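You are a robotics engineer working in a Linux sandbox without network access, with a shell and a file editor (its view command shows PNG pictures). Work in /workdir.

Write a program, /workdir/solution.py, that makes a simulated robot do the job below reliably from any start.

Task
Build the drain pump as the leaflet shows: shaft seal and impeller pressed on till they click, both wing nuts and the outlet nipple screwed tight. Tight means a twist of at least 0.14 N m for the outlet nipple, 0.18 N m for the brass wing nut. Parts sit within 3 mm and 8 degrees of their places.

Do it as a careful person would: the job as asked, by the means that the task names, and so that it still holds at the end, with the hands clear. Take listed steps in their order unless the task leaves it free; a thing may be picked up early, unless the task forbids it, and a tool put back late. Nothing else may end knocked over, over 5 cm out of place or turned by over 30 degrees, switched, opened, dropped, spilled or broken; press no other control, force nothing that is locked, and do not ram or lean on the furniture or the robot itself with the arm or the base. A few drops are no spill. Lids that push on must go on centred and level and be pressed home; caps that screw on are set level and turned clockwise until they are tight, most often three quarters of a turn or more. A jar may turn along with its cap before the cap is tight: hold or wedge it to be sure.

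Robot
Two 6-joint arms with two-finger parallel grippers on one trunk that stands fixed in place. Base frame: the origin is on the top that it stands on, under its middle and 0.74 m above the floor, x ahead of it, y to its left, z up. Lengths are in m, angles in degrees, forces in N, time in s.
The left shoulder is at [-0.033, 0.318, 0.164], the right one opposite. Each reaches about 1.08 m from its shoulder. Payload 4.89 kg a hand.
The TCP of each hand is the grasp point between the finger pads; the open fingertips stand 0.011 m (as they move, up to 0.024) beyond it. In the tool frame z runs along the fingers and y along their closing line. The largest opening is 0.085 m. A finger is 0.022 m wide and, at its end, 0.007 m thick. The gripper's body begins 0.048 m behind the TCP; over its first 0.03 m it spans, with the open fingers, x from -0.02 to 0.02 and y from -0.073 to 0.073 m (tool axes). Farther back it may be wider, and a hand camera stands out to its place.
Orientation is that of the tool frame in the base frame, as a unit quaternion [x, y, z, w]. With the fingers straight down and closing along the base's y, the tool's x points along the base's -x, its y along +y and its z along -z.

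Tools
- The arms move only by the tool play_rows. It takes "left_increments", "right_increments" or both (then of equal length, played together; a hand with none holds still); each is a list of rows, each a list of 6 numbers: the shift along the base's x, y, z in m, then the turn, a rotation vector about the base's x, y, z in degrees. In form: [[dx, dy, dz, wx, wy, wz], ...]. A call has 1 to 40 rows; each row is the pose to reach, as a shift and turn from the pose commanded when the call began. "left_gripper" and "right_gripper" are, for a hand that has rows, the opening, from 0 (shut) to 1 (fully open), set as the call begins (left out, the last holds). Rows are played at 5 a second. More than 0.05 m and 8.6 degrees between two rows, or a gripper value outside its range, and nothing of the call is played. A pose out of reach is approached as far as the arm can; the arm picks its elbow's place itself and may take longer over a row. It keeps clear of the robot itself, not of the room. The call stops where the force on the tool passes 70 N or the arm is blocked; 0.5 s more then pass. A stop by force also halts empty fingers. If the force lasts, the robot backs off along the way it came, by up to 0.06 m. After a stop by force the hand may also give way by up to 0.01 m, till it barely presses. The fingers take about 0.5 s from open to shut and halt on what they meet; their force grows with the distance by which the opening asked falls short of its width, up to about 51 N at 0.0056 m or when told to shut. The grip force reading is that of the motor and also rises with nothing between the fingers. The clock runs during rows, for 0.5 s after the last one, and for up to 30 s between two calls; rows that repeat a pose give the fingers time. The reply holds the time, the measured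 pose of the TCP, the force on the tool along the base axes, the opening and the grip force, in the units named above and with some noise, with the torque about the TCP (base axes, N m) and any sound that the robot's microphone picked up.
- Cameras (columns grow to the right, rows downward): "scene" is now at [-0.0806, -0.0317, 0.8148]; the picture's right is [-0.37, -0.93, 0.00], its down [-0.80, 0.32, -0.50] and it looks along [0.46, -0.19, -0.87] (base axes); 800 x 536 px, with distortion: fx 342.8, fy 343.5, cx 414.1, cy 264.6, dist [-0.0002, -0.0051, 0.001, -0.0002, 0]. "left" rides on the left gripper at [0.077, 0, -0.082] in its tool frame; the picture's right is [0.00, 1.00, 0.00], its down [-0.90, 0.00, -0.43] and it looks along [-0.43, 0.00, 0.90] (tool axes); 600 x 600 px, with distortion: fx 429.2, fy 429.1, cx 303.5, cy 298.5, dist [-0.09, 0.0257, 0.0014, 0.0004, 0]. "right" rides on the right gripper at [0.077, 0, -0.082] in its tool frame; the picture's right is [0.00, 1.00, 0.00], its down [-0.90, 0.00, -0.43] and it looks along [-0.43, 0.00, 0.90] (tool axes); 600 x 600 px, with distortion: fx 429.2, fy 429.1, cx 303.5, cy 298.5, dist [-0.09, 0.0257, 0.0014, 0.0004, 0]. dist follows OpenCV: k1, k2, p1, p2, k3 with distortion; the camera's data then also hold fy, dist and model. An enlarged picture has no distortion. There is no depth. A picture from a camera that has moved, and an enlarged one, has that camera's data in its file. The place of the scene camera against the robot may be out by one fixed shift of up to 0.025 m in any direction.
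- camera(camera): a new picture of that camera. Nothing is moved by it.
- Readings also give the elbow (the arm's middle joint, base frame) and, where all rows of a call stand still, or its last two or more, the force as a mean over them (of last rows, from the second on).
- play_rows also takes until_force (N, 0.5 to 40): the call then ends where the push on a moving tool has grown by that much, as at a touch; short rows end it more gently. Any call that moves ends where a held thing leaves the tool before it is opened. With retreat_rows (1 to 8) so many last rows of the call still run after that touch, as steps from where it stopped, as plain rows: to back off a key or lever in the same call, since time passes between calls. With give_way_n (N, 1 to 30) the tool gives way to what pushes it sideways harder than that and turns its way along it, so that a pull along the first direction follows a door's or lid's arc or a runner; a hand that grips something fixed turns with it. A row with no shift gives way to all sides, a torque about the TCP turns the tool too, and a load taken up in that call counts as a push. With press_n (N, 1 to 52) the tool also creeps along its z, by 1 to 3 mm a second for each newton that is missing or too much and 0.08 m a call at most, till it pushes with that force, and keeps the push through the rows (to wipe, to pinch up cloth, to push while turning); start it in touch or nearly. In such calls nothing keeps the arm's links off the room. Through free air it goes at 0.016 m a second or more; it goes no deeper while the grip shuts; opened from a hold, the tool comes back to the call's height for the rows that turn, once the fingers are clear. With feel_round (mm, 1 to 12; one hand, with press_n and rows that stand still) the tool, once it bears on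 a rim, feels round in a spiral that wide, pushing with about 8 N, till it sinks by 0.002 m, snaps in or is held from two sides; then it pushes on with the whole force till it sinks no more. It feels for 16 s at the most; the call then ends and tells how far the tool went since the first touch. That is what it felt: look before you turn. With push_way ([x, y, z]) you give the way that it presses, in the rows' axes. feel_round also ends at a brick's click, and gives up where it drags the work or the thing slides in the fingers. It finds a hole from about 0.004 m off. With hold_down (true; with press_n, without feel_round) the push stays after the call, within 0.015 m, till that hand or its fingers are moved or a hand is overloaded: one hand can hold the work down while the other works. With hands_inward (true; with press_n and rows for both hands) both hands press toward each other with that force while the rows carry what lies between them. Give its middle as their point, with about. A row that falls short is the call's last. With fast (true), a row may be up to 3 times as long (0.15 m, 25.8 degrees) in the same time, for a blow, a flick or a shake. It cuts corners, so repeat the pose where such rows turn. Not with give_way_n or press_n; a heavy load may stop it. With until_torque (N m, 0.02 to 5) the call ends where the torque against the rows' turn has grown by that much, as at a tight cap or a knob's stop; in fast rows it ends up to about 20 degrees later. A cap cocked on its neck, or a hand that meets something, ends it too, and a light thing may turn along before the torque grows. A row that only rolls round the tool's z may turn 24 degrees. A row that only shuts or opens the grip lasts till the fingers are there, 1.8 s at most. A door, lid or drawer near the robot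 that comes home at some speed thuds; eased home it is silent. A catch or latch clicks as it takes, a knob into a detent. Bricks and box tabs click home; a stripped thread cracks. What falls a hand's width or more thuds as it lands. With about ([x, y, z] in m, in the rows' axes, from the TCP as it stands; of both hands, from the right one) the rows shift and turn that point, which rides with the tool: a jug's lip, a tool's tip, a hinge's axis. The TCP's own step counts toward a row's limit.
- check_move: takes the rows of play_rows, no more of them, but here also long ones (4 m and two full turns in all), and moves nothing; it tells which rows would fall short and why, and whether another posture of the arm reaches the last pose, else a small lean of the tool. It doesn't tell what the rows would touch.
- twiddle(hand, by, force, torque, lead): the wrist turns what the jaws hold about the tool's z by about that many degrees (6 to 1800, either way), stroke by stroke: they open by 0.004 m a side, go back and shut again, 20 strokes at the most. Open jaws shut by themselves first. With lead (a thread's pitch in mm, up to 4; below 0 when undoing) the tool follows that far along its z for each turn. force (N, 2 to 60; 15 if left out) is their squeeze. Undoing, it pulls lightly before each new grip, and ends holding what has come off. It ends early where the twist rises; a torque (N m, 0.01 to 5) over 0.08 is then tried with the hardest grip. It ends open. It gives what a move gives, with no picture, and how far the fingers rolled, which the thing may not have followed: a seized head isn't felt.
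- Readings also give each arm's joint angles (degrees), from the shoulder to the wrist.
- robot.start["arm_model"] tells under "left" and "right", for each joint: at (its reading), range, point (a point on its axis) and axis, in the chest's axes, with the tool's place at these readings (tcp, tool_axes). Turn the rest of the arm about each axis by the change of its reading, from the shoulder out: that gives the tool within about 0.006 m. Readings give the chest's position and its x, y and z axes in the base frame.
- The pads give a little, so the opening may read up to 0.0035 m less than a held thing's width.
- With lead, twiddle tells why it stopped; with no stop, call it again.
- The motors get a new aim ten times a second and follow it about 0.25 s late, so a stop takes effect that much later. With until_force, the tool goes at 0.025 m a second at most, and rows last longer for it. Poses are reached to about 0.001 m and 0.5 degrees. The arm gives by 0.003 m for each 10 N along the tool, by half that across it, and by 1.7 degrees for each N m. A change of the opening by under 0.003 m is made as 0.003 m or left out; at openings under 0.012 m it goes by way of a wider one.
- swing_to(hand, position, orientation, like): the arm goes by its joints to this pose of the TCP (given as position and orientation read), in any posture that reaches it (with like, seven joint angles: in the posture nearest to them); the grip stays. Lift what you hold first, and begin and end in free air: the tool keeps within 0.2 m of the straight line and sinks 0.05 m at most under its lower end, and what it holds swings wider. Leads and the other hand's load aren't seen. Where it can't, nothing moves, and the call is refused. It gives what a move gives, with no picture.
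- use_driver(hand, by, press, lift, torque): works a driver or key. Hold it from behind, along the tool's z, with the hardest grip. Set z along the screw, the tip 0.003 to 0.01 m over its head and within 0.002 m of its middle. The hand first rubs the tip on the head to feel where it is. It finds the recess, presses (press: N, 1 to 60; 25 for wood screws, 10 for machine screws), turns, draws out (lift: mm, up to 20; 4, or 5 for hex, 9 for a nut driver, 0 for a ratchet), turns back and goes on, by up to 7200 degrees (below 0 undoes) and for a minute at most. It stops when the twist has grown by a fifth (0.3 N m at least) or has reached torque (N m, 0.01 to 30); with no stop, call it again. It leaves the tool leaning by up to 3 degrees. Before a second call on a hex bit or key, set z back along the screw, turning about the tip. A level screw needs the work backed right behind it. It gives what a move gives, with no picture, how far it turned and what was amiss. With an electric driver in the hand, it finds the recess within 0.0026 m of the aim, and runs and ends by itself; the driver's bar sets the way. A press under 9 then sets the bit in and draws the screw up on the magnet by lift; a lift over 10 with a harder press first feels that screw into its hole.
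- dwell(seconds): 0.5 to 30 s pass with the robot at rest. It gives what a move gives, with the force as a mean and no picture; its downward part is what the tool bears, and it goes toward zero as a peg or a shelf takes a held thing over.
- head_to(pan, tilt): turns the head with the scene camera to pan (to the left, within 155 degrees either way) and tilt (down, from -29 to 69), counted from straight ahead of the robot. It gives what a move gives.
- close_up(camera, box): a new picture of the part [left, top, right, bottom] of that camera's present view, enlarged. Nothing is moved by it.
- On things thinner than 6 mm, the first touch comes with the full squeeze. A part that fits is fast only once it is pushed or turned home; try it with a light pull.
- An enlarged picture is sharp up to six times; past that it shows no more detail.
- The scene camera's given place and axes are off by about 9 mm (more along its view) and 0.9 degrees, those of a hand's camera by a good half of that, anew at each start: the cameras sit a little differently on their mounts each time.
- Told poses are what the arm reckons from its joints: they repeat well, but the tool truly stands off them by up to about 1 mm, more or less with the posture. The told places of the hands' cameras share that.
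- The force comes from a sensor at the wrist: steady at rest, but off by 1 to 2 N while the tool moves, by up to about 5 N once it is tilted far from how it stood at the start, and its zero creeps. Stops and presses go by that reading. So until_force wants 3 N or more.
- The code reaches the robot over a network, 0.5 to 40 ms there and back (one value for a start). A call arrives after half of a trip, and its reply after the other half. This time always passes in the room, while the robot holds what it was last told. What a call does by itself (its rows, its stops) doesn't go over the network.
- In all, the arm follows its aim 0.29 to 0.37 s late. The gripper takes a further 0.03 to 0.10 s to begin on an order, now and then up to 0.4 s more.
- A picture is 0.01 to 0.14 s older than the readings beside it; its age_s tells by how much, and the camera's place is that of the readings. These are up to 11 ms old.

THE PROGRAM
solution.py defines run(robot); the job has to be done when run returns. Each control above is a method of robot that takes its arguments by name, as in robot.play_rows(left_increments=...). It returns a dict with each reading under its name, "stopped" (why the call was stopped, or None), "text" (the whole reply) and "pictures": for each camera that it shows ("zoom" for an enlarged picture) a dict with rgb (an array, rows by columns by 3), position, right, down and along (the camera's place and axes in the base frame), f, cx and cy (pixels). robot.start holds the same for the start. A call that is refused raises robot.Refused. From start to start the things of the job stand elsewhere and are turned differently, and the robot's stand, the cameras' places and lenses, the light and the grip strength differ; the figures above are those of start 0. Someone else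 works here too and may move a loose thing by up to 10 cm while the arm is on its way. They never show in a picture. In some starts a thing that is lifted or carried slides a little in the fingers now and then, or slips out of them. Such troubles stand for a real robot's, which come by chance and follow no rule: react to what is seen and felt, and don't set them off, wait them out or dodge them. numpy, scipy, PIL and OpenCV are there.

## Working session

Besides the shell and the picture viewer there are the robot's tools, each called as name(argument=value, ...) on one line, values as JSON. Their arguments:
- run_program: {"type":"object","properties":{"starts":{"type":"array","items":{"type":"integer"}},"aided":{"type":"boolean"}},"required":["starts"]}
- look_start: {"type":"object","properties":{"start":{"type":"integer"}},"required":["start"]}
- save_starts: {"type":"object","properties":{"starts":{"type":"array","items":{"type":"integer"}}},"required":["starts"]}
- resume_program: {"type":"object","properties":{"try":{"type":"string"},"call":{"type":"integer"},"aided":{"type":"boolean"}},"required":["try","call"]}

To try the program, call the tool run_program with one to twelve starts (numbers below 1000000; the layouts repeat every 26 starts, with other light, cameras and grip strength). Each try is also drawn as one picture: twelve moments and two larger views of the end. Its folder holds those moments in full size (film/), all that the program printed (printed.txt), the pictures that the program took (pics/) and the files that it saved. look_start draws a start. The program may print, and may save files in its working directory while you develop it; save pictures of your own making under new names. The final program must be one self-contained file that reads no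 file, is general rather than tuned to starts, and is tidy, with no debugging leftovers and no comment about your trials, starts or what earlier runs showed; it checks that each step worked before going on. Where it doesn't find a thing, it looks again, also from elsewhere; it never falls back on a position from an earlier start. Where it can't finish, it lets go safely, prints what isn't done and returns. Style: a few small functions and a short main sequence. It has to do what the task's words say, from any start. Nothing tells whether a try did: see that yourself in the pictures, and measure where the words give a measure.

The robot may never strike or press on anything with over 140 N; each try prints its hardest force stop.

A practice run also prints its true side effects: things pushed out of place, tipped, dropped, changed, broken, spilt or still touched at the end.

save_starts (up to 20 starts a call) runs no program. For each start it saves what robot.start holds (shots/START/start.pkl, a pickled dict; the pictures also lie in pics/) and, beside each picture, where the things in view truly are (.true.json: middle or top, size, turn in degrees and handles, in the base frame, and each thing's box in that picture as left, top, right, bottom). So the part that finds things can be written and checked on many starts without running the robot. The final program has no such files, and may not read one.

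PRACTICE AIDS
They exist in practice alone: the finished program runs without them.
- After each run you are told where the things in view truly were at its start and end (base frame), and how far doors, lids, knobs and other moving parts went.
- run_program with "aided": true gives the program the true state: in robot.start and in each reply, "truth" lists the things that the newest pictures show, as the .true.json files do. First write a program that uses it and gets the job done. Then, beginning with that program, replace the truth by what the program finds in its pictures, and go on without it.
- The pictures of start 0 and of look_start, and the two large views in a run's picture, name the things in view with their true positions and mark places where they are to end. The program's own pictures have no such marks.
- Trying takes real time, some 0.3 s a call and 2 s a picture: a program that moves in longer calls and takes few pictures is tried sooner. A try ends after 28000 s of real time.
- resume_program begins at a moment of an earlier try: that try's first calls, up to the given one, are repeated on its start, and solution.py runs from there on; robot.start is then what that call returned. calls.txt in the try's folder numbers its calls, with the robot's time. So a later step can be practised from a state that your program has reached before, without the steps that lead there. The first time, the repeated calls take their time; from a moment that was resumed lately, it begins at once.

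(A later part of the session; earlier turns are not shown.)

```bash
cd /workdir && cat src/i_build.py
```

```text
# ---------------------------------------------------------------- putting parts on the pump

SEAL_SEAT, IMPELLER_SEAT, RING_SEAT, HOUSING_SEAT = (0, 0, 71), (0, 0, 83), (0, 0, 65.5), (0, 0, 71.2)
NUT_SEATS, BALL_SEAT, NIPPLE_SEAT = ((-STUD, 0, 102.4), (STUD, 0, 102.4)), (0, OUTLET, 96), (0, OUTLET, 103)
SHAFT_TOP, STUD_TOP, OUTLET_TOP = 93.7, 111, 113.2
ANY_TURN = range(0, 360, 10)


def on_pump(bench, seat, height=None):
    """The pose of a seat (mm in the motor's frame), or of the place at another height over it."""
    return bench.pump.pose @ frame(np.array([*seat[:2], seat[2] if height is None else height]) * MM)


def sees_pump(bench, seat, reach, turns=(0,)):
    """Measures the pump from the builder's hand, most closely round a seat; tells whether it is there."""
    arm = bench.builder
    views = [bench.look(arm, on_pump(bench, seat)[:3, 3], 0.045), bench.look(arm)]
    for view in views:
        view.screens = [arm.held] if arm.held else []
    return track(views, bench.pump, reach, turns)


def hover(bench, seat, hold, turns, roll=None, width=None):
    """Goes high over a seat, with the wrist near a roll if one is given, and finds the pump; gives the turn taken."""
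    arm = bench.builder
    for _ in range(3):
        high = on_pump(bench, seat, bench.pump.shape.solids[:, 6].max() / MM + 15)
        poses = np.array([high @ spin(turn) @ inv(hold) for turn in turns])
        costs = 0 if roll is None else abs(joints_for(arm.hand, poses)[:, 5] - roll) / 10
        plan = choose(bench, arm, [[backed(pose), pose] for pose in poses], costs, width or arm.width, arm.load, [bench.pump])
        if not plan:
            raise Trouble('the hand cannot get over the pump')
        go(bench, plan, plan.poses[-1], width)
        if arm.held and not holds_on(bench, arm):
            raise Trouble(f'the {arm.held.name} slipped from the fingers')
        if sees_pump(bench, seat, 0.02, range(-20, 21, 2)):
            return heading(inv(high) @ plan.poses[-1] @ hold)
        lose(bench, bench.pump)
        bench.pump = bench.named('motor')[0]
    raise Trouble('the pump could not be measured')


def line_up(bench, seat, entry, turns=ANY_TURN, roll=None):
    """Brings the held part level over its seat, just above the height at which it first touches."""
    arm = bench.builder
    turn = spin(hover(bench, seat, arm.hold, turns, roll))
    arm.line(on_pump(bench, seat, entry + 8) @ turn @ inv(arm.hold))
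    if not (holds_on(bench, arm) and sees_pump(bench, seat, 0.002)):
        raise Trouble(f'the {arm.held.name} could not be lined up')
    arm.line(on_pump(bench, seat, entry + 2.5) @ turn @ inv(arm.hold))


def sink(arm, height, force=5):
    """Lowers the held part to rest at a height (mm), feeling round for the hole if it stands on the rim."""
    lower(arm, height * MM, force)
    if arm.held.pose[2, 3] > (height + 6) * MM:
        arm.play(np.zeros((4, 6)), press_n=8, feel_round=3)
        arm.lift(3 * MM)
        lower(arm, height * MM, force)
    if arm.held.pose[2, 3] > (height + 2.5) * MM:
        raise Trouble(f'the {arm.held.name} does not go down to its seat')


def add(bench, part, seat):
    """Makes a part a piece of the pump; one whose turn is not fixed counts as a plain post."""
    pump, kind, shape = bench.pump, part.kind, part.shape
    if kind.period in (60, 180):
        shape = Shape(solids=[post(shape.radius / MM, 0, shape.solids[:, 6].max() / MM)])
    pump.shape = pump.shape.plus(shape, np.array(seat) * MM)
    pump.kind = pump.kind._replace(shape=pump.shape)
    if part.name in ('impeller', 'housing'):
        skin, *circles = ((radius, height + seat[2]) for radius, height in (kind.skin, *kind.circles))
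        pump.kind = pump.kind._replace(circles=circles, skin=skin, tint=kind.tint)


def sits(bench, part, seat):
    """Whether a part that was let go is seen on its seat."""
    part.pose = on_pump(bench, seat)
    share = fit([bench.look_at(bench.builder, part, 0.01)], part, FINE, (0.001, 0.001, 0.002, 3, 3, 0))
    return share > 0.5 and norm(difference(on_pump(bench, seat), part.pose)[:3]) < 2.5 * MM and lean(part.pose) < 4


def stand_motor(bench):
    bench.pump = make_handy(bench, 'motor')


def lay_on_shaft(bench, name, seat):
    fetch(bench, name)
    bench.builder.clicks = 0
    line_up(bench, seat, SHAFT_TOP)
    sink(bench.builder, seat[2] + 1)
    add(bench, release(bench.builder), seat)


def press_home(bench, seat, height):
    """Presses on a part of this height (mm) on the shaft, with the fingers astride the shaft, till it clicks."""
    arm, width = bench.builder, 0.009
    tips = inv(rise(fingertips(width)) @ DOWN)
    turn = spin(hover(bench, seat, tips, ANY_TURN, width=width))
    arm.line(on_pump(bench, seat, max(seat[2] + height, SHAFT_TOP) + 6) @ turn @ inv(tips))
    arm.lift((seat[2] + height - 3) * MM - (arm.pose @ tips)[2, 3], 0.0025, until_force=5)
    for force in (25, 38, 52):
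        arm.play(np.zeros((8, 6)), press_n=force)
        if arm.clicks:
            break
    arm.lift(0.04)
    if not arm.clicks:
        raise Trouble('there was no click')


def lay_ring(bench):
    """Lets the ring down over the impeller, held by its wall with the fingers away from the studs."""
    arm = bench.builder
    fetch(bench, 'ring')
    level = heading(inv(arm.hold) @ DOWN)
    line_up(bench, RING_SEAT, 95, (-level, 180 - level))
    ring = release(arm)
    if not sits(bench, ring, RING_SEAT):
        raise Trouble('the ring does not lie round the boss')
    add(bench, ring, RING_SEAT)


def lay_housing(bench):
    fetch(bench, 'housing')
    line_up(bench, HOUSING_SEAT, STUD_TOP, (0,))
    sink(bench.builder, HOUSING_SEAT[2], force=10)
    add(bench, release(bench.builder), HOUSING_SEAT)


def lay_ball(bench):
    arm = bench.builder
    fetch(bench, 'ball')
    line_up(bench, BALL_SEAT, OUTLET_TOP)
    lower(arm, (OUTLET_TOP - GRIPS['ball'].tips) * MM, force=4)
    ball = release(arm)
    ball.pose = on_pump(bench, BALL_SEAT, BALL_SEAT[2] + 7)
    if not tinted(bench.look(arm, ball.middle, 0.02), ball):
        raise Trouble('the ball does not lie in the outlet')
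    add(bench, ball, BALL_SEAT)


# ---------------------------------------------------------------- screwing

class Thread(NamedTuple):
    """In mm: the heights at which the part first touches and at which it rests on the thread, and the pitch.
    twist (N m) is what it is tightened to, by this grip."""
    entry: float
    start: float
    pitch: float
    twist: float
    grip: Grip


THREADS = {'nut': Thread(STUD_TOP, 108.5, 1, 0.26, Grip(11.2, 2.8, 38)),
           'nipple': Thread(OUTLET_TOP + 1, 114, 4, 0.24, Grip(8, 33.8, 44))}
FIRST_STROKE = 310


def turning(degrees, step, depth=0.0):
    """Rows that turn the tool clockwise by so much, at a depth under where it stands."""
    angles = np.linspace(0, degrees, int(np.ceil(abs(degrees) / step)) + 1)[1:]
    return np.c_[np.zeros((len(angles), 2)), 0 * angles - depth, np.zeros((len(angles), 2)), -angles]


def upward_force(arm):
    arm.play(np.zeros((3, 6)))
    return arm.reading('wrist_force')[2]


def start_thread(bench, name, seat):
    """Sets a part on its thread and turns it till a light pull shows that it has caught."""
    arm, thread = bench.builder, THREADS[name]
    fetch(bench, name)
    line_up(bench, seat, thread.entry, roll=-160)
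    free = upward_force(arm)
    sink(arm, thread.start)
    rows = turning(FIRST_STROKE, 8.2, 2 * MM)
    rows[:, 2] += rows[:, 5] / 360 * (thread.pitch + 0.7) * MM
    arm.play(np.vstack([(0, 0, -2 * MM, 0, 0, 0), rows]), about=(arm.held.pose - arm.pose)[:3, 3].tolist())
    arm.lift(4.5 * MM)
    if upward_force(arm) > free - 3:
        raise Trouble(f'the {name} did not catch its thread')
    arm.lift(-2 * MM)
    part = release(arm)
    part.turned = FIRST_STROKE
    bench.screws[seat] = part
    add(bench, part, seat)


def get_round(bench, seat):
    """Puts the open fingers round the part on a thread, with room for the wrist to turn."""
    arm, part = bench.builder, bench.screws[seat]
    grip = THREADS[part.name].grip
    turns = heading(inv(bench.pump.pose) @ part.pose) + np.arange(0, 360, part.kind.period or 15)
    turn = hover(bench, seat, inv(grasp(grip)), turns, -110, grip.opening * MM)
    part.pose = on_pump(bench, seat, part.pose[2, 3] / MM) @ spin(turn)
    views = [bench.look(arm, part.middle, 0.03)]
    if not track(views, part, 0.001, range(-36, 37, 3), (0.0003, 0.0003, 0.002, 0, 0, 10)):
        raise Trouble(f'the {part.name} is not on its thread')
    turn = heading(inv(bench.pump.pose) @ part.pose) if part.kind.period else turn
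    reach_round(arm, part, on_pump(bench, seat, part.pose[2, 3] / MM) @ spin(turn) @ grasp(grip))
    return part


def let_go_of(arm, part):
    grip = THREADS[part.name].grip
    part.pose = arm.pose @ inv(grasp(grip))
    arm.grip(grip.opening * MM)
    arm.lift(0.045)


def run_down(bench, seat, degrees):
    """Spins a part down its thread by half turns, till it has turned so far in all or begins to resist."""
    arm, lean_on = bench.builder, 4 * MM
    part = get_round(bench, seat)
    thread = THREADS[part.name]
    while True:
        by, before = min(degrees - part.turned, 180), arm.pose
        end = (0, 0, -thread.pitch * MM * by / 360, 0, 0, -by)
        rows = np.vstack([np.zeros((3, 6)), (0, 0, -lean_on, 0, 0, 0), turning(by, 22.5, lean_on), end, end])
        stopped = arm.play(rows, 0, until_torque=0.2)
        part.turned += (heading(before) - heading(arm.pose) + 90) % 360 - 90
        if stopped or part.turned > degrees - 10:
            return let_go_of(arm, part)
        arm.play(np.vstack([np.zeros((3, 6)), turning(-180, 22.5)]), thread.grip.opening * MM)


def tighten(bench, seat, most):
    """Turns a part on, by so many degrees at most, leaning on it so that the pump stays; tells whether it is tight."""
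    arm, lean_on = bench.builder, 7 * MM
    part = get_round(bench, seat)
    target, turned, twist = THREADS[part.name].twist, 0, 0.0
    upward_force(arm)
    free = arm.reading('ft_torque')[2]
    arm.grip(0)
    arm.lift(-lean_on)
    while twist < target and turned < most:
        step = np.clip(90 * (target - twist), 4, 20) if turned else 4
        rows = turning(step, 10)
        arm.play(np.vstack([rows, rows[-1], rows[-1]]))
        turned, twist = turned + step, arm.reading('ft_torque')[2] - free
    arm.play([(0, 0, 0, 0, 0, 8 * twist)] * 2)
    arm.lift(lean_on)
    let_go_of(arm, part)
    return twist >= target


def tighten_nuts(bench):
    """Tightens the nuts by turns, so that the housing stays level, till both are tight."""
    tight = []
    for seat in NUT_SEATS[::-1] * 8:
        tight.append(tighten(bench, seat, 120))
        if tight[-2:] == [True, True]:
            return
    raise Trouble('the wing nuts do not get tight')


def tighten_nipple(bench):
    if not any(tighten(bench, NIPPLE_SEAT, 200) for _ in range(4)):
        raise Trouble('the nipple does not get tight')


# ---------------------------------------------------------------- the job

def raise_hands(bench):
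    for arm in (bench.builder, bench.helper):
        wake(arm)


def find_parts(bench):
    """Finds the parts, and notes the area of the table that they and the robot stand on."""
    look_with_head(bench)
    for arm in (bench.builder, bench.helper):
        look_with_hand(bench, arm)
    survey(bench, GRIPS, looks=14)
    survey(bench, ['motor'])
    feet = [thing.balls[thing.balls[:, 2] < 0.02, :2] for thing in bench.things]
    sides = ConvexHull(np.vstack([FEET, *feet])).equations
    bench.ground = GROUND[(GROUND[:, :2] @ sides[:, :2].T + sides[:, 2] < -0.02).all(1)]


def recover(bench):
    """Frees the hands after a step that failed: what they still hold is set down, what they lost is searched for."""
    for arm in (bench.builder, bench.helper):
        arm.line(backed(arm.pose), 0.012)
        if arm.held and holds_on(bench, arm):
            set_down(bench, arm)
        elif arm.held:
            thing = release(arm)
            bench.loose[thing.name] += 1
            lose(bench, thing)


def attempt(bench, step, *details):
    """Does a step, trying again where it goes wrong."""
    for tries in range(5):
        try:
            if tries:
                recover(bench)
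            return step(bench, *details)
        except Trouble as trouble:
            last = trouble
    raise last


STEPS = (('raise the hands', raise_hands),
         ('find the parts', find_parts),
         ('stand the motor ready', stand_motor),
         ('put the seal on', lay_on_shaft, 'seal', SEAL_SEAT),
         ('press the seal home', press_home, SEAL_SEAT, 12),
         ('put the impeller on', lay_on_shaft, 'impeller', IMPELLER_SEAT),
         ('press the impeller home', press_home, IMPELLER_SEAT, 13),
         ('lay the ring round the boss', lay_ring),
         ('put the housing on', lay_housing),
         ('start the first wing nut', start_thread, 'nut', NUT_SEATS[0]),
         ('run the first wing nut down', run_down, NUT_SEATS[0], 1870),
         ('start the second wing nut', start_thread, 'nut', NUT_SEATS[1]),
         ('run the second wing nut down', run_down, NUT_SEATS[1], 1870),
         ('tighten the wing nuts', tighten_nuts),
         ('put the ball in', lay_ball),
         ('start the nipple', start_thread, 'nipple', NIPPLE_SEAT),
         ('run the nipple down', run_down, NIPPLE_SEAT, 800),
         ('tighten the nipple', tighten_nipple))


def run(robot):
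    bench, steps = Bench(robot), list(STEPS)
    try:
        while steps:
            attempt(bench, *steps[0][1:])
            steps.pop(0)
    except (Trouble, robot.Refused) as trouble:
        print(f'Gave up: {trouble}. Not done: {"; ".join(step[0] for step in steps)}.')
    recover(bench)
```

```bash
cd /workdir && cat src/y.py src/x_dbg.py src/mk.sh dev/fake.py dev/fk.sh dev/ed.py dev/st.py
```

```text
import os,sys
RESUME=None
VERBOSE=True
def _wrap(name,show):
    f=globals()[name]
    def g(*a,**k):
        o=f(*a,**k); s=show(o,*a,**k)
        if s: print(s)
        return o
    globals()[name]=g
_S={'n':0}
def _shot(view,*things,tag=''):
    _S['n']+=1; n='o%03d_%s'%(_S['n'],tag); overlay(view,*things,name=n)
    pickle.dump(([dict({k:x for k,x in v.__dict__.items() if k not in('rgb','tones','fields','screens')},screens=[_flat(t,{}) for t in v.screens]) for v in _S['fit'][0]],_flat(things[0],{})),open(n+'.pkl','wb')); return n
_look=Bench.look
def look(self,*a):
    v=_look(self,*a); v.call=self.robot.n-_S.get('base',0); return v
Bench.look=look
_fit=fit
def fit(views,thing,*a,**k):
    o=_fit(views,thing,*a,**k); _S['share']=o; _S['fit']=(views,thing.at(thing.pose)); return o
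def _last(tag):
    v,t=_S['fit']; return '%s share %.2f %s'%(P(t.pose),_S['share'],_shot(v[0] if tag=='pump' else v[-1],t,tag=tag))
_wrap('track',lambda o,views,thing,*a,**k:'   track %s %s %s'%(thing.name,o,_last('pump' if len(views)==2 and thing.name=='motor' else thing.name)))
_wrap('holds_on',lambda o,b,arm:'   holds %s %s %s hold %s'%(arm.held.name,o,_last('held'),P(inv(arm.hold)@DOWN)))
_wrap('sits',lambda o,b,part,seat:'   sits %s %s %s'%(part.name,o,_last('sits')))
_wrap('align',lambda o,views,thing:'   align %s %d views %s mount %s'%(thing.name,len(views),_last('cal'),np.round(views[0].mount*[1e3,1e3,1e3,1,1,1],2)))
_play=Arm.play
def play(self,rows,width=None,**o):
    r=_play(self,rows,width,**o); st=[f.name for f in traceback.extract_stack()[:-1] if f.name not in('shift','line','lift','play','g','<lambda>','<genexpr>')]
    if VERBOSE and st[-1] not in ('grip','upward_force') and (st[-1] not in('follow','travel') or r): say(self,self.hand[0]+':'+st[-1][:9])
    return r
Arm.play=play
_attempt=attempt
_wrap('enter',lambda o,b,t:'   seen %s %s doubt %.3f score %.2f'%(t.name,P(t.pose),t.doubt,t.score) if t.name=='motor' or t.doubt<.02 and _S.get('k',0)>1 else None)
_expect=Arm.expect
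def expect(self,goal):
    try: _expect(self,goal)
    except Trouble: print('   MISS',P(goal),self.joints,self.reply['text'][:420]); raise
Arm.expect=expect
def _state(bench):
    d=dict(bench.__dict__); d.pop('robot'); d['builder'],d['helper']=({k:v for k,v in a.__dict__.items() if k!='robot'} for a in (bench.builder,bench.helper))
    for a in ('builder','helper'): d[a]['reply']={k:v for k,v in d[a]['reply'].items() if k!='pictures'}
    return d
class _Pk(pickle.Pickler):
    def persistent_id(s,o): return o.__name__ if isinstance(o,type) and o in (Thing,Shape,Kind) else None
    def reducer_override(s,o): return NotImplemented
def _flat(o,memo):
    if id(o) in memo: return memo[id(o)]
    if isinstance(o,Kind): return ('@Kind',[_flat(x,memo) for x in o])
    if isinstance(o,(Thing,Shape)):
        memo[id(o)]=r=['@'+type(o).__name__,{}]; r[1].update({k:_flat(v,memo) for k,v in o.__dict__.items()}); return r
    if isinstance(o,dict): return {k:_flat(v,memo) for k,v in o.items()}
    if isinstance(o,list): return [_flat(v,memo) for v in o]
    return o
def _unflat(o,memo):
    if id(o) in memo: return memo[id(o)]
    if isinstance(o,tuple) and len(o)==2 and isinstance(o[0],str) and o[0]=='@Kind':
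        v=[_unflat(x,memo) for x in o[1]]; k=KINDS[v[0]]
        if len(v[1].edges)==len(k.shape.edges) and len(v[1].solids)==len(k.shape.solids): return k
        return k._replace(shape=v[1],circles=v[3],skin=v[4],tint=GREY if tuple(v[5])==GREY else v[5])
    if isinstance(o,list) and o and isinstance(o[0],str) and o[0][:1]=='@':
        memo[id(o)]=r=object.__new__({'@Thing':Thing,'@Shape':Shape}[o[0]]); r.__dict__.update({k:_unflat(v,memo) for k,v in o[1].items()}); return r
    if isinstance(o,dict): return {k:_unflat(v,memo) for k,v in o.items()}
    if isinstance(o,list): return [_unflat(v,memo) for v in o]
    return o
def attempt(bench,step,*d):
    k=_S['k']=_S.get('k',-1)+1
    if RESUME and k<RESUME[1]: return
    if RESUME and k==RESUME[1]:
        import glob
        s=_unflat(pickle.load(open(glob.glob('/workdir/runs/%s*/state%02d.pkl'%RESUME)[0],'rb')),{}); bench.robot.n=s.pop('n')
        for a in ('builder','helper'): getattr(bench,a).__dict__.update(s.pop(a))
        bench.__dict__.update(s)
    else:
        if k: bench.builder.play(np.zeros((1,6)))
        pickle.dump(_flat(dict(_state(bench),n=bench.robot.n),{}),open('state%02d.pkl'%k,'wb'))
    print('STEP %d %s call %d t=%.0f cpu=%.0f'%(k,STEPS[k][0],bench.robot.n,bench.robot.t,time.process_time()))
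    def w(bench,*d):
        try: return step(bench,*d)
        except Trouble as e:
            _S.setdefault('troubles',[]).append('%d:%s'%(k,e)); print('TROUBLE',e,[f.name for f in traceback.extract_tb(e.__traceback__)][1:]); raise
    _attempt(bench,w,*d)
    if k==1: inventory(bench)
_run=run
def run(robot):
    robot=Spy(robot); out=sys.stdout; sys.stdout=open('log.txt','w',buffering=1)
    try: _run(robot)
    except Exception: _S.setdefault('troubles',[]).append('CRASH '+traceback.format_exc()[-700:]); traceback.print_exc(file=sys.stdout)
    sys.stdout=out
    print(*[l.strip()[:200] for l in open('log.txt') if l.startswith('Gave')],'END t=%.0f pics=%d cpu=%.0f'%(robot.t,robot.pics,time.process_time()),_S.get('troubles',''))

import pickle,time,traceback
def overlay(view,*things,name=None):
    im=np.clip((view.rgb/255.)**0.7*255,0,255).astype(np.uint8).copy()
    for t in things:
        for u in view.outline(t)[1]: cv2.circle(im,(int(u[0]*8),int(u[1]*8)),8,(255,0,255),-1,cv2.LINE_AA,3)
    if name: cv2.imwrite(name+'.jpg',im[...,::-1])
    return im
def P(pose): return '(%.1f %.1f %.1f | %.1f lean %.1f)'%(*(pose[:3,3]*1000),heading(pose),min(lean(pose),180-lean(pose)))
class Spy:
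    def __init__(s,r): s.r=r; s.start=r.start; s.Refused=r.Refused; s.truth=r.start.get('truth',[]); s.n=0; s.t=0; s.pics=0
    def __getattr__(s,k):
        def f(**a):
            o=getattr(s.r,k)(**a); s.n+=1; s.t=o.get('clock',s.t); s.pics+=k=='close_up'
            if o.get('pictures') and 'truth' in o: s.truth=o['truth']
            return o
        return f
def say(arm,tag):
    r=arm.reply; s=r['text']; i=s.lower().find('heard')
    print('  %-9s #%d t=%.0f %s w=%.1f g=%.0f F=%s T=%s %s %s'%(tag,arm.robot.n,r['clock'],P(arm.pose),arm.width*1000,arm.reading('grip_force'),arm.reading('wrist_force'),arm.reading('ft_torque'),(r['stopped'] or '')[:100],s[i:i+60].split('\n')[0] if i>=0 else ''))
def inventory(bench):
    for t in bench.things: print('   inv',t.name,P(t.pose),'doubt %.3f score %.2f'%(t.doubt,t.score))
cd /workdir/src; cat a_geo.py b_shapes.py c_see.py d_kin.py e_arm.py f_plan.py g_find.py h_hand.py i_build.py "$@" > ../solution.py
"""Kinematic stand-in for the robot, with truth-based perception: tests the planning only."""
import sys,time,pickle,traceback,numpy as np
sys.path.insert(0,'/workdir/dev')
from data import *
from scipy.spatial.transform import Rotation as Rot
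MODS='a_geo b_shapes c_see d_kin e_arm f_plan g_find h_hand i_build'.split()
def simulate(s,seed=0,verbose=False):
    g=lib(*MODS); G=type('G',(),g); frame=g['frame']; inv=np.linalg.inv; rng=np.random.default_rng(seed)
    st=pickle.load(open(f'/workdir/shots/{s}/start.pkl','rb'))
    T=[g['Thing'](g['KINDS'][t['name'].split()[-1]],tpose(g,t)) for t in L[s]]
    if not any(t.name=='leaflet' for t in T): T.append(g['Thing'](g['KINDS']['leaflet'],frame((-.174,.079,0),(0,0,85))))
    for t in T: t.mounted=False
    log=[]
    class R:
        Refused=type('Refused',(Exception,),{})
        def __init__(r):
            r.start=st; r.q={h:np.delete(np.array(st[h+'_joint angles'],float),2) for h in ('left','right')}
            r.pose={h:frame(st[h+'_position'])@frame(turn=Rot.from_quat(st[h+'_orientation']).as_rotvec(degrees=True)) for h in r.q}
            r.w={h:.085 for h in r.q}; r.held={h:None for h in r.q}; r.t=0; r.pan=0; r.worst={}; r.pics=0; r.fz=0; r.calls=0; r.step=''; r.turns={h:[999,-999] for h in r.q}
        def reply(r,text=''):
            o={'stopped':None,'text':text,'clock':r.t}
            for h in r.q:
                o.update({h+'_position':r.pose[h][:3,3].round(4),h+'_orientation':Rot.from_matrix(r.pose[h][:3,:3]).as_quat(),h+'_width':r.w[h],h+'_joint angles':np.insert(r.q[h],2,0),
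                  h+'_wrist_force':[0,0,r.fz],h+'_ft_torque':[0,0,1.0*(r.held[h] is not None)],h+'_grip_force':0})
            return o
        def check(r,h):
            o='left' if h=='right' else 'right'; held=r.held[h]
            B=g['body'](h,r.q[h],r.w[h],held[0].at(held[1]).balls if held else g['NOTHING'])[0]
            def note(k,v):
                if v<r.worst.get(k,(9,))[0]: r.worst[k]=(round(float(v),3),r.step,round(r.t))
            note(h+'-arm',g['ball_gaps'](B,g['body'](o,r.q[o],r.w[o])[0]).min()); note(h+'-mast',g['ball_gaps'](B,g['MAST']).min())
            r.turns[h]=[min(r.turns[h][0],round(r.q[h][0])),max(r.turns[h][1],round(r.q[h][0]))]
            for t in T:
                if any(x and x[0] is t for x in r.held.values()): continue
                gaps=g['thing_gaps'](t,B); near=g['apart'](t.pose,r.pose[h])<(.125 if t.mounted or t.name in('motor','board') else .06) and t.name!='leaflet'
                note(h+'-'+t.name,gaps[6:58 if near else None].min())
        def play_rows(r,**k):
            h='left' if 'left_increments' in k else 'right'; rows=np.array(k[h+'_increments']); assert 1<=len(rows)<=40,len(rows); r.calls+=1
            if h+'_gripper' in k:
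                w=k[h+'_gripper']*.085
                if r.held[h] and w>r.w[h]+.003:
                    t=r.held[h][0]; r.held[h]=None; t.pose=g['upright'](t.pose)
                    if t.pose[2,3]<.03: t.pose[2,3]=0; log.append('put %s %s by %s'%(t.name,t.pose[:2,3].round(2),h))
                    else:
                        t.mounted=True; t.pose[2,3]={'ring':.0655,'ball':.096,'seal':.071,'impeller':.083,'housing':.0712}.get(t.name,t.pose[2,3])
                if not r.held[h]:
                    r.w[h]=w
                    for t in T:
                        gr=g['THREADS'][t.name].grip if t.mounted and t.name in g['THREADS'] else g['GRIPS'].get(t.name)
                        if gr and w<gr.width*.001:
                            p=(inv(t.pose)@r.pose[h]@frame((0,0,g['fingertips'](gr.width*.001))))[:3,3]*1000
                            if abs(np.hypot(*p[:2])-gr.aside)<7 and abs(p[2]-gr.tips)<(4 if t.name=='motor' else 9) and (not t.mounted or t.name in('nut','nipple')):
                                r.held[h]=(t,inv(r.pose[h])@t.pose); r.w[h]=gr.width*.001
                                if not t.mounted: log.append('take %s by %s tilt %.0f'%(t.name,h,180-g['lean'](r.pose[h])))
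            p0=r.pose[h]; prev=p0; r.fz=-5 if abs(rows[-1][2]-.0045)<1e-6 else r.fz if not rows.any() else 0
            for row in rows:
                p=g['displaced'](p0,row); d=g['difference'](prev,p)
                pure=np.linalg.norm(d[:3])<1e-6 and np.linalg.norm(np.cross(d[3:],p[:3,2]))<.5
                assert np.linalg.norm(d[:3])<=.05 and np.linalg.norm(d[3:])<=(24 if pure else 8.6),('row too long',d)
                q=g['joints_for'](h,p)[0]
                if abs(r.q[h][1]+83)<25 and abs(r.q[h][0])>150: q=r.q[h]
                assert np.isfinite(q).all(),('unreachable',h,r.step,r.q[h].round(),p[:3,3])
                assert abs(q-r.q[h]).max()<30,('jump',h,r.step,q.round(),r.q[h].round())
                r.q[h]=q; r.pose[h]=prev=p; r.t+=.2
                if r.held[h]: r.held[h][0].pose=p@r.held[h][1]
                r.check(h)
            r.t+=.5
            return r.reply('heard: snap' if 'press_n' in k else '')
        def swing_to(r,hand,position,orientation,like):
            r.q[hand]=np.delete(like,2); r.pose[hand]=g['links'](hand,r.q[hand])[-1][0]; r.t+=4; return r.reply()
        def head_to(r,pan,tilt): r.pan=pan; r.t+=2; return r.reply()
        def close_up(r,camera,box):
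            r.pics+=1
            if camera=='scene':
                a,b=np.radians(r.pan),np.radians(69); al=np.array([np.cos(a)*np.cos(b),np.sin(a)*np.cos(b),-np.sin(b)]); ri=np.array([np.sin(a),-np.cos(a),0])
                pos=np.array([-.14,0,.82])+.06*np.array([np.cos(a),np.sin(a),0]); f,cx,cy,W=343,414,265,800
            else:
                P=r.pose[camera]; pos=g['carry'](P,g['CAMERA']); al=P[:3,:3]@g['SIGHT']; ri=P[:3,1]; f,cx,cy,W=429,300,300,600
            k=W/(box[2]-box[0])
            return {'pictures':{'zoom':dict(rgb=np.zeros((int(k*(box[3]-box[1])),W,3),np.uint8),f=f*k,cx=(cx-box[0])*k,cy=(cy-box[1])*k,position=pos,right=ri,down=np.cross(al,ri),along=al)}}
    robot=R()
    def visible(view,t):
        keep=view.screens; view.screens=[x for x in T if x.name=='leaflet' and x is not t]
        v=view.shows(g['carry'](t.pose,t.shape.edges[:,:3])).mean(); view.screens=keep; return v
    def noisy(view,t):
        e=.02 if view.tool is None else .004
        return g['Thing'](t.kind,frame((*rng.normal(0,e,2),0))@t.pose,score=.7)
    g['sightings']=lambda view,kind,area:[noisy(view,t) for t in T if t.name==kind.name and not t.mounted and t.pose[2,3]<.03 and visible(view,t)>.75 and (t.pose[:2,3]>area[0]).all() and (t.pose[:2,3]<area[1]).all() and not(view.tool is None and t.name in('nut','seal','ball','board') and rng.random()<.4)]
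    g['leaflet_in']=lambda view,guess=None:next((noisy(view,t) for t in T if t.name=='leaflet' and visible(view,t)>.3),None)
    def track(views,thing,reach,turns=(0,),freedom=None):
        t=min((t for t in T if t.name==thing.name),key=lambda t:g['apart'](t.pose,thing.pose))
        if t.mounted: return True
        if g['apart'](t.pose,thing.pose)>reach+.004 or max(visible(v,t) for v in views)<.2: log.append('UNSEEN %s %.2f'%(t.name,visible(views[-1],t))); return False
        thing.pose,thing.doubt=t.pose.copy(),.002; return True
    g['track']=track
    g['align']=lambda views,thing:(log.append('cal on %s %d views, vis %s'%(thing.name,len(views),round(min(visible(v,next(t for t in T if t.name==thing.name)) for v in views),1))),track(views,thing,.05))[1]*1.
    g['holds_on']=lambda bench,arm:robot.held[arm.hand] is not None
    g['sits']=g['tinted']=lambda *a:True
    att=g['attempt']
    def attempt(bench,step,*d):
        def wrapped(bench,*d):
            robot.step=step.__name__+str(d[:1] if d and isinstance(d[0],str) else '')
            try: step(bench,*d)
            except g['Trouble'] as e: log.append('TROUBLE %s: %s'%(robot.step,e)); raise
            if step.__name__ in('find_parts','stand_motor'): log.append('%s t=%.0f'%(robot.step,robot.t))
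        robot.bench=bench
        return att(bench,wrapped,*d)
    g['attempt']=attempt; g['print']=lambda *a:log.append(' '.join(map(str,a))[:110])
    t0=time.process_time()
    try: g['run'](robot)
    except Exception as e: log.append('CRASH '+traceback.format_exc()[-900:])
    m=next(t for t in L[s] if 'motor' in t['name'])['centre']
    print(f'L{s} t={robot.t:.0f} pics={robot.pics} cpu={time.process_time()-t0:.0f} motor {m[:2]} r={np.hypot(m[0]-.06,m[1]+.42):.2f} turns {robot.turns}',{k:v for k,v in robot.worst.items() if v[0]<(.02 if 'arm' in k else .004)})
    print('    '+'; '.join(l for l in log if verbose or not (l.startswith('take') and l.endswith('right tilt 0') and 'motor' not in l)),flush=True)
    return g,robot,T
if __name__=='__main__':
    for s in map(int,sys.argv[1:]): simulate(s)
cd /workdir; export OMP_NUM_THREADS=1 OPENBLAS_NUM_THREADS=1
echo ${@:-$(seq 0 25)} | tr ' ' '\n' | xargs -P2 -I{} sh -c 'timeout 280 python3 dev/fake.py {} > fake/{}.txt 2>&1'
for s in ${@:-$(seq 0 25)}; do cat fake/$s.txt; done
def sub(p,*pairs):
    p='/workdir/src/'+p; s=open(p).read()
    for a,b in pairs:
        assert s.count(a)==1,(p,s.count(a),a); s=s.replace(a,b)
    open(p,'w').write(s)
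def cut(p,a,b,new):
    p='/workdir/src/'+p; s=open(p).read(); i=s.index(a); j=s.index(b,i) if b else len(s)
    open(p,'w').write(s[:i]+new+s[j:])
"""load('030_start29',2) -> g, bench  (offline replay of planning and vision)"""
import sys,glob,pickle,json,numpy as np,cv2
sys.path.insert(0,'/workdir/dev')
from data import *
np.set_printoptions(precision=3,suppress=True,linewidth=170)
g=lib(*'a_geo b_shapes c_see d_kin e_arm f_plan g_find h_hand i_build x_dbg'.split())
y=open('/workdir/src/y.py').read(); exec(y[y.index('def _unflat'):y.index('def attempt')],g)
G=type('G',(),g)
def folder(run): return glob.glob('/workdir/runs/%s'%run)[0]
def load(run,k):
    s=g['_unflat'](pickle.load(open(folder(run)+'/state%02d.pkl'%k,'rb')),{}); s.pop('n')
    R=type('R',(),dict(start=s['builder']['reply']))(); b=g['Bench'](R)
    for a in ('builder','helper'): getattr(b,a).__dict__.update(s.pop(a))
    b.__dict__.update(s); return b
def shot(run,n):
    f=glob.glob(folder(run)+'/o%03d_*.pkl'%n)[0]; vs,t=pickle.load(open(f,'rb')); out=[]
    for d in vs:
        v=object.__new__(g['View']); v.__dict__.update(d); v.screens=[g['_unflat'](x,{}) for x in d['screens']]; v.fields={}
        v.rgb=cv2.imread(pic(run,d['call']))[...,::-1].copy()
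        v.tones=np.sqrt(cv2.GaussianBlur(v.rgb.astype(np.float32),(0,0),1.0)+4); out.append(v)
    return out,g['_unflat'](t,{})
def pic(run,call):
    C=[int(l.split()[0]) for l in open(folder(run)+'/calls.txt') if 'close_up' in l]
    F=sorted(glob.glob(folder(run)+'/pics/*_zoom.png'),key=lambda f:int(f.split('/')[-1].split('_')[0]))
    return F[C.index(call)-len(C)]
```

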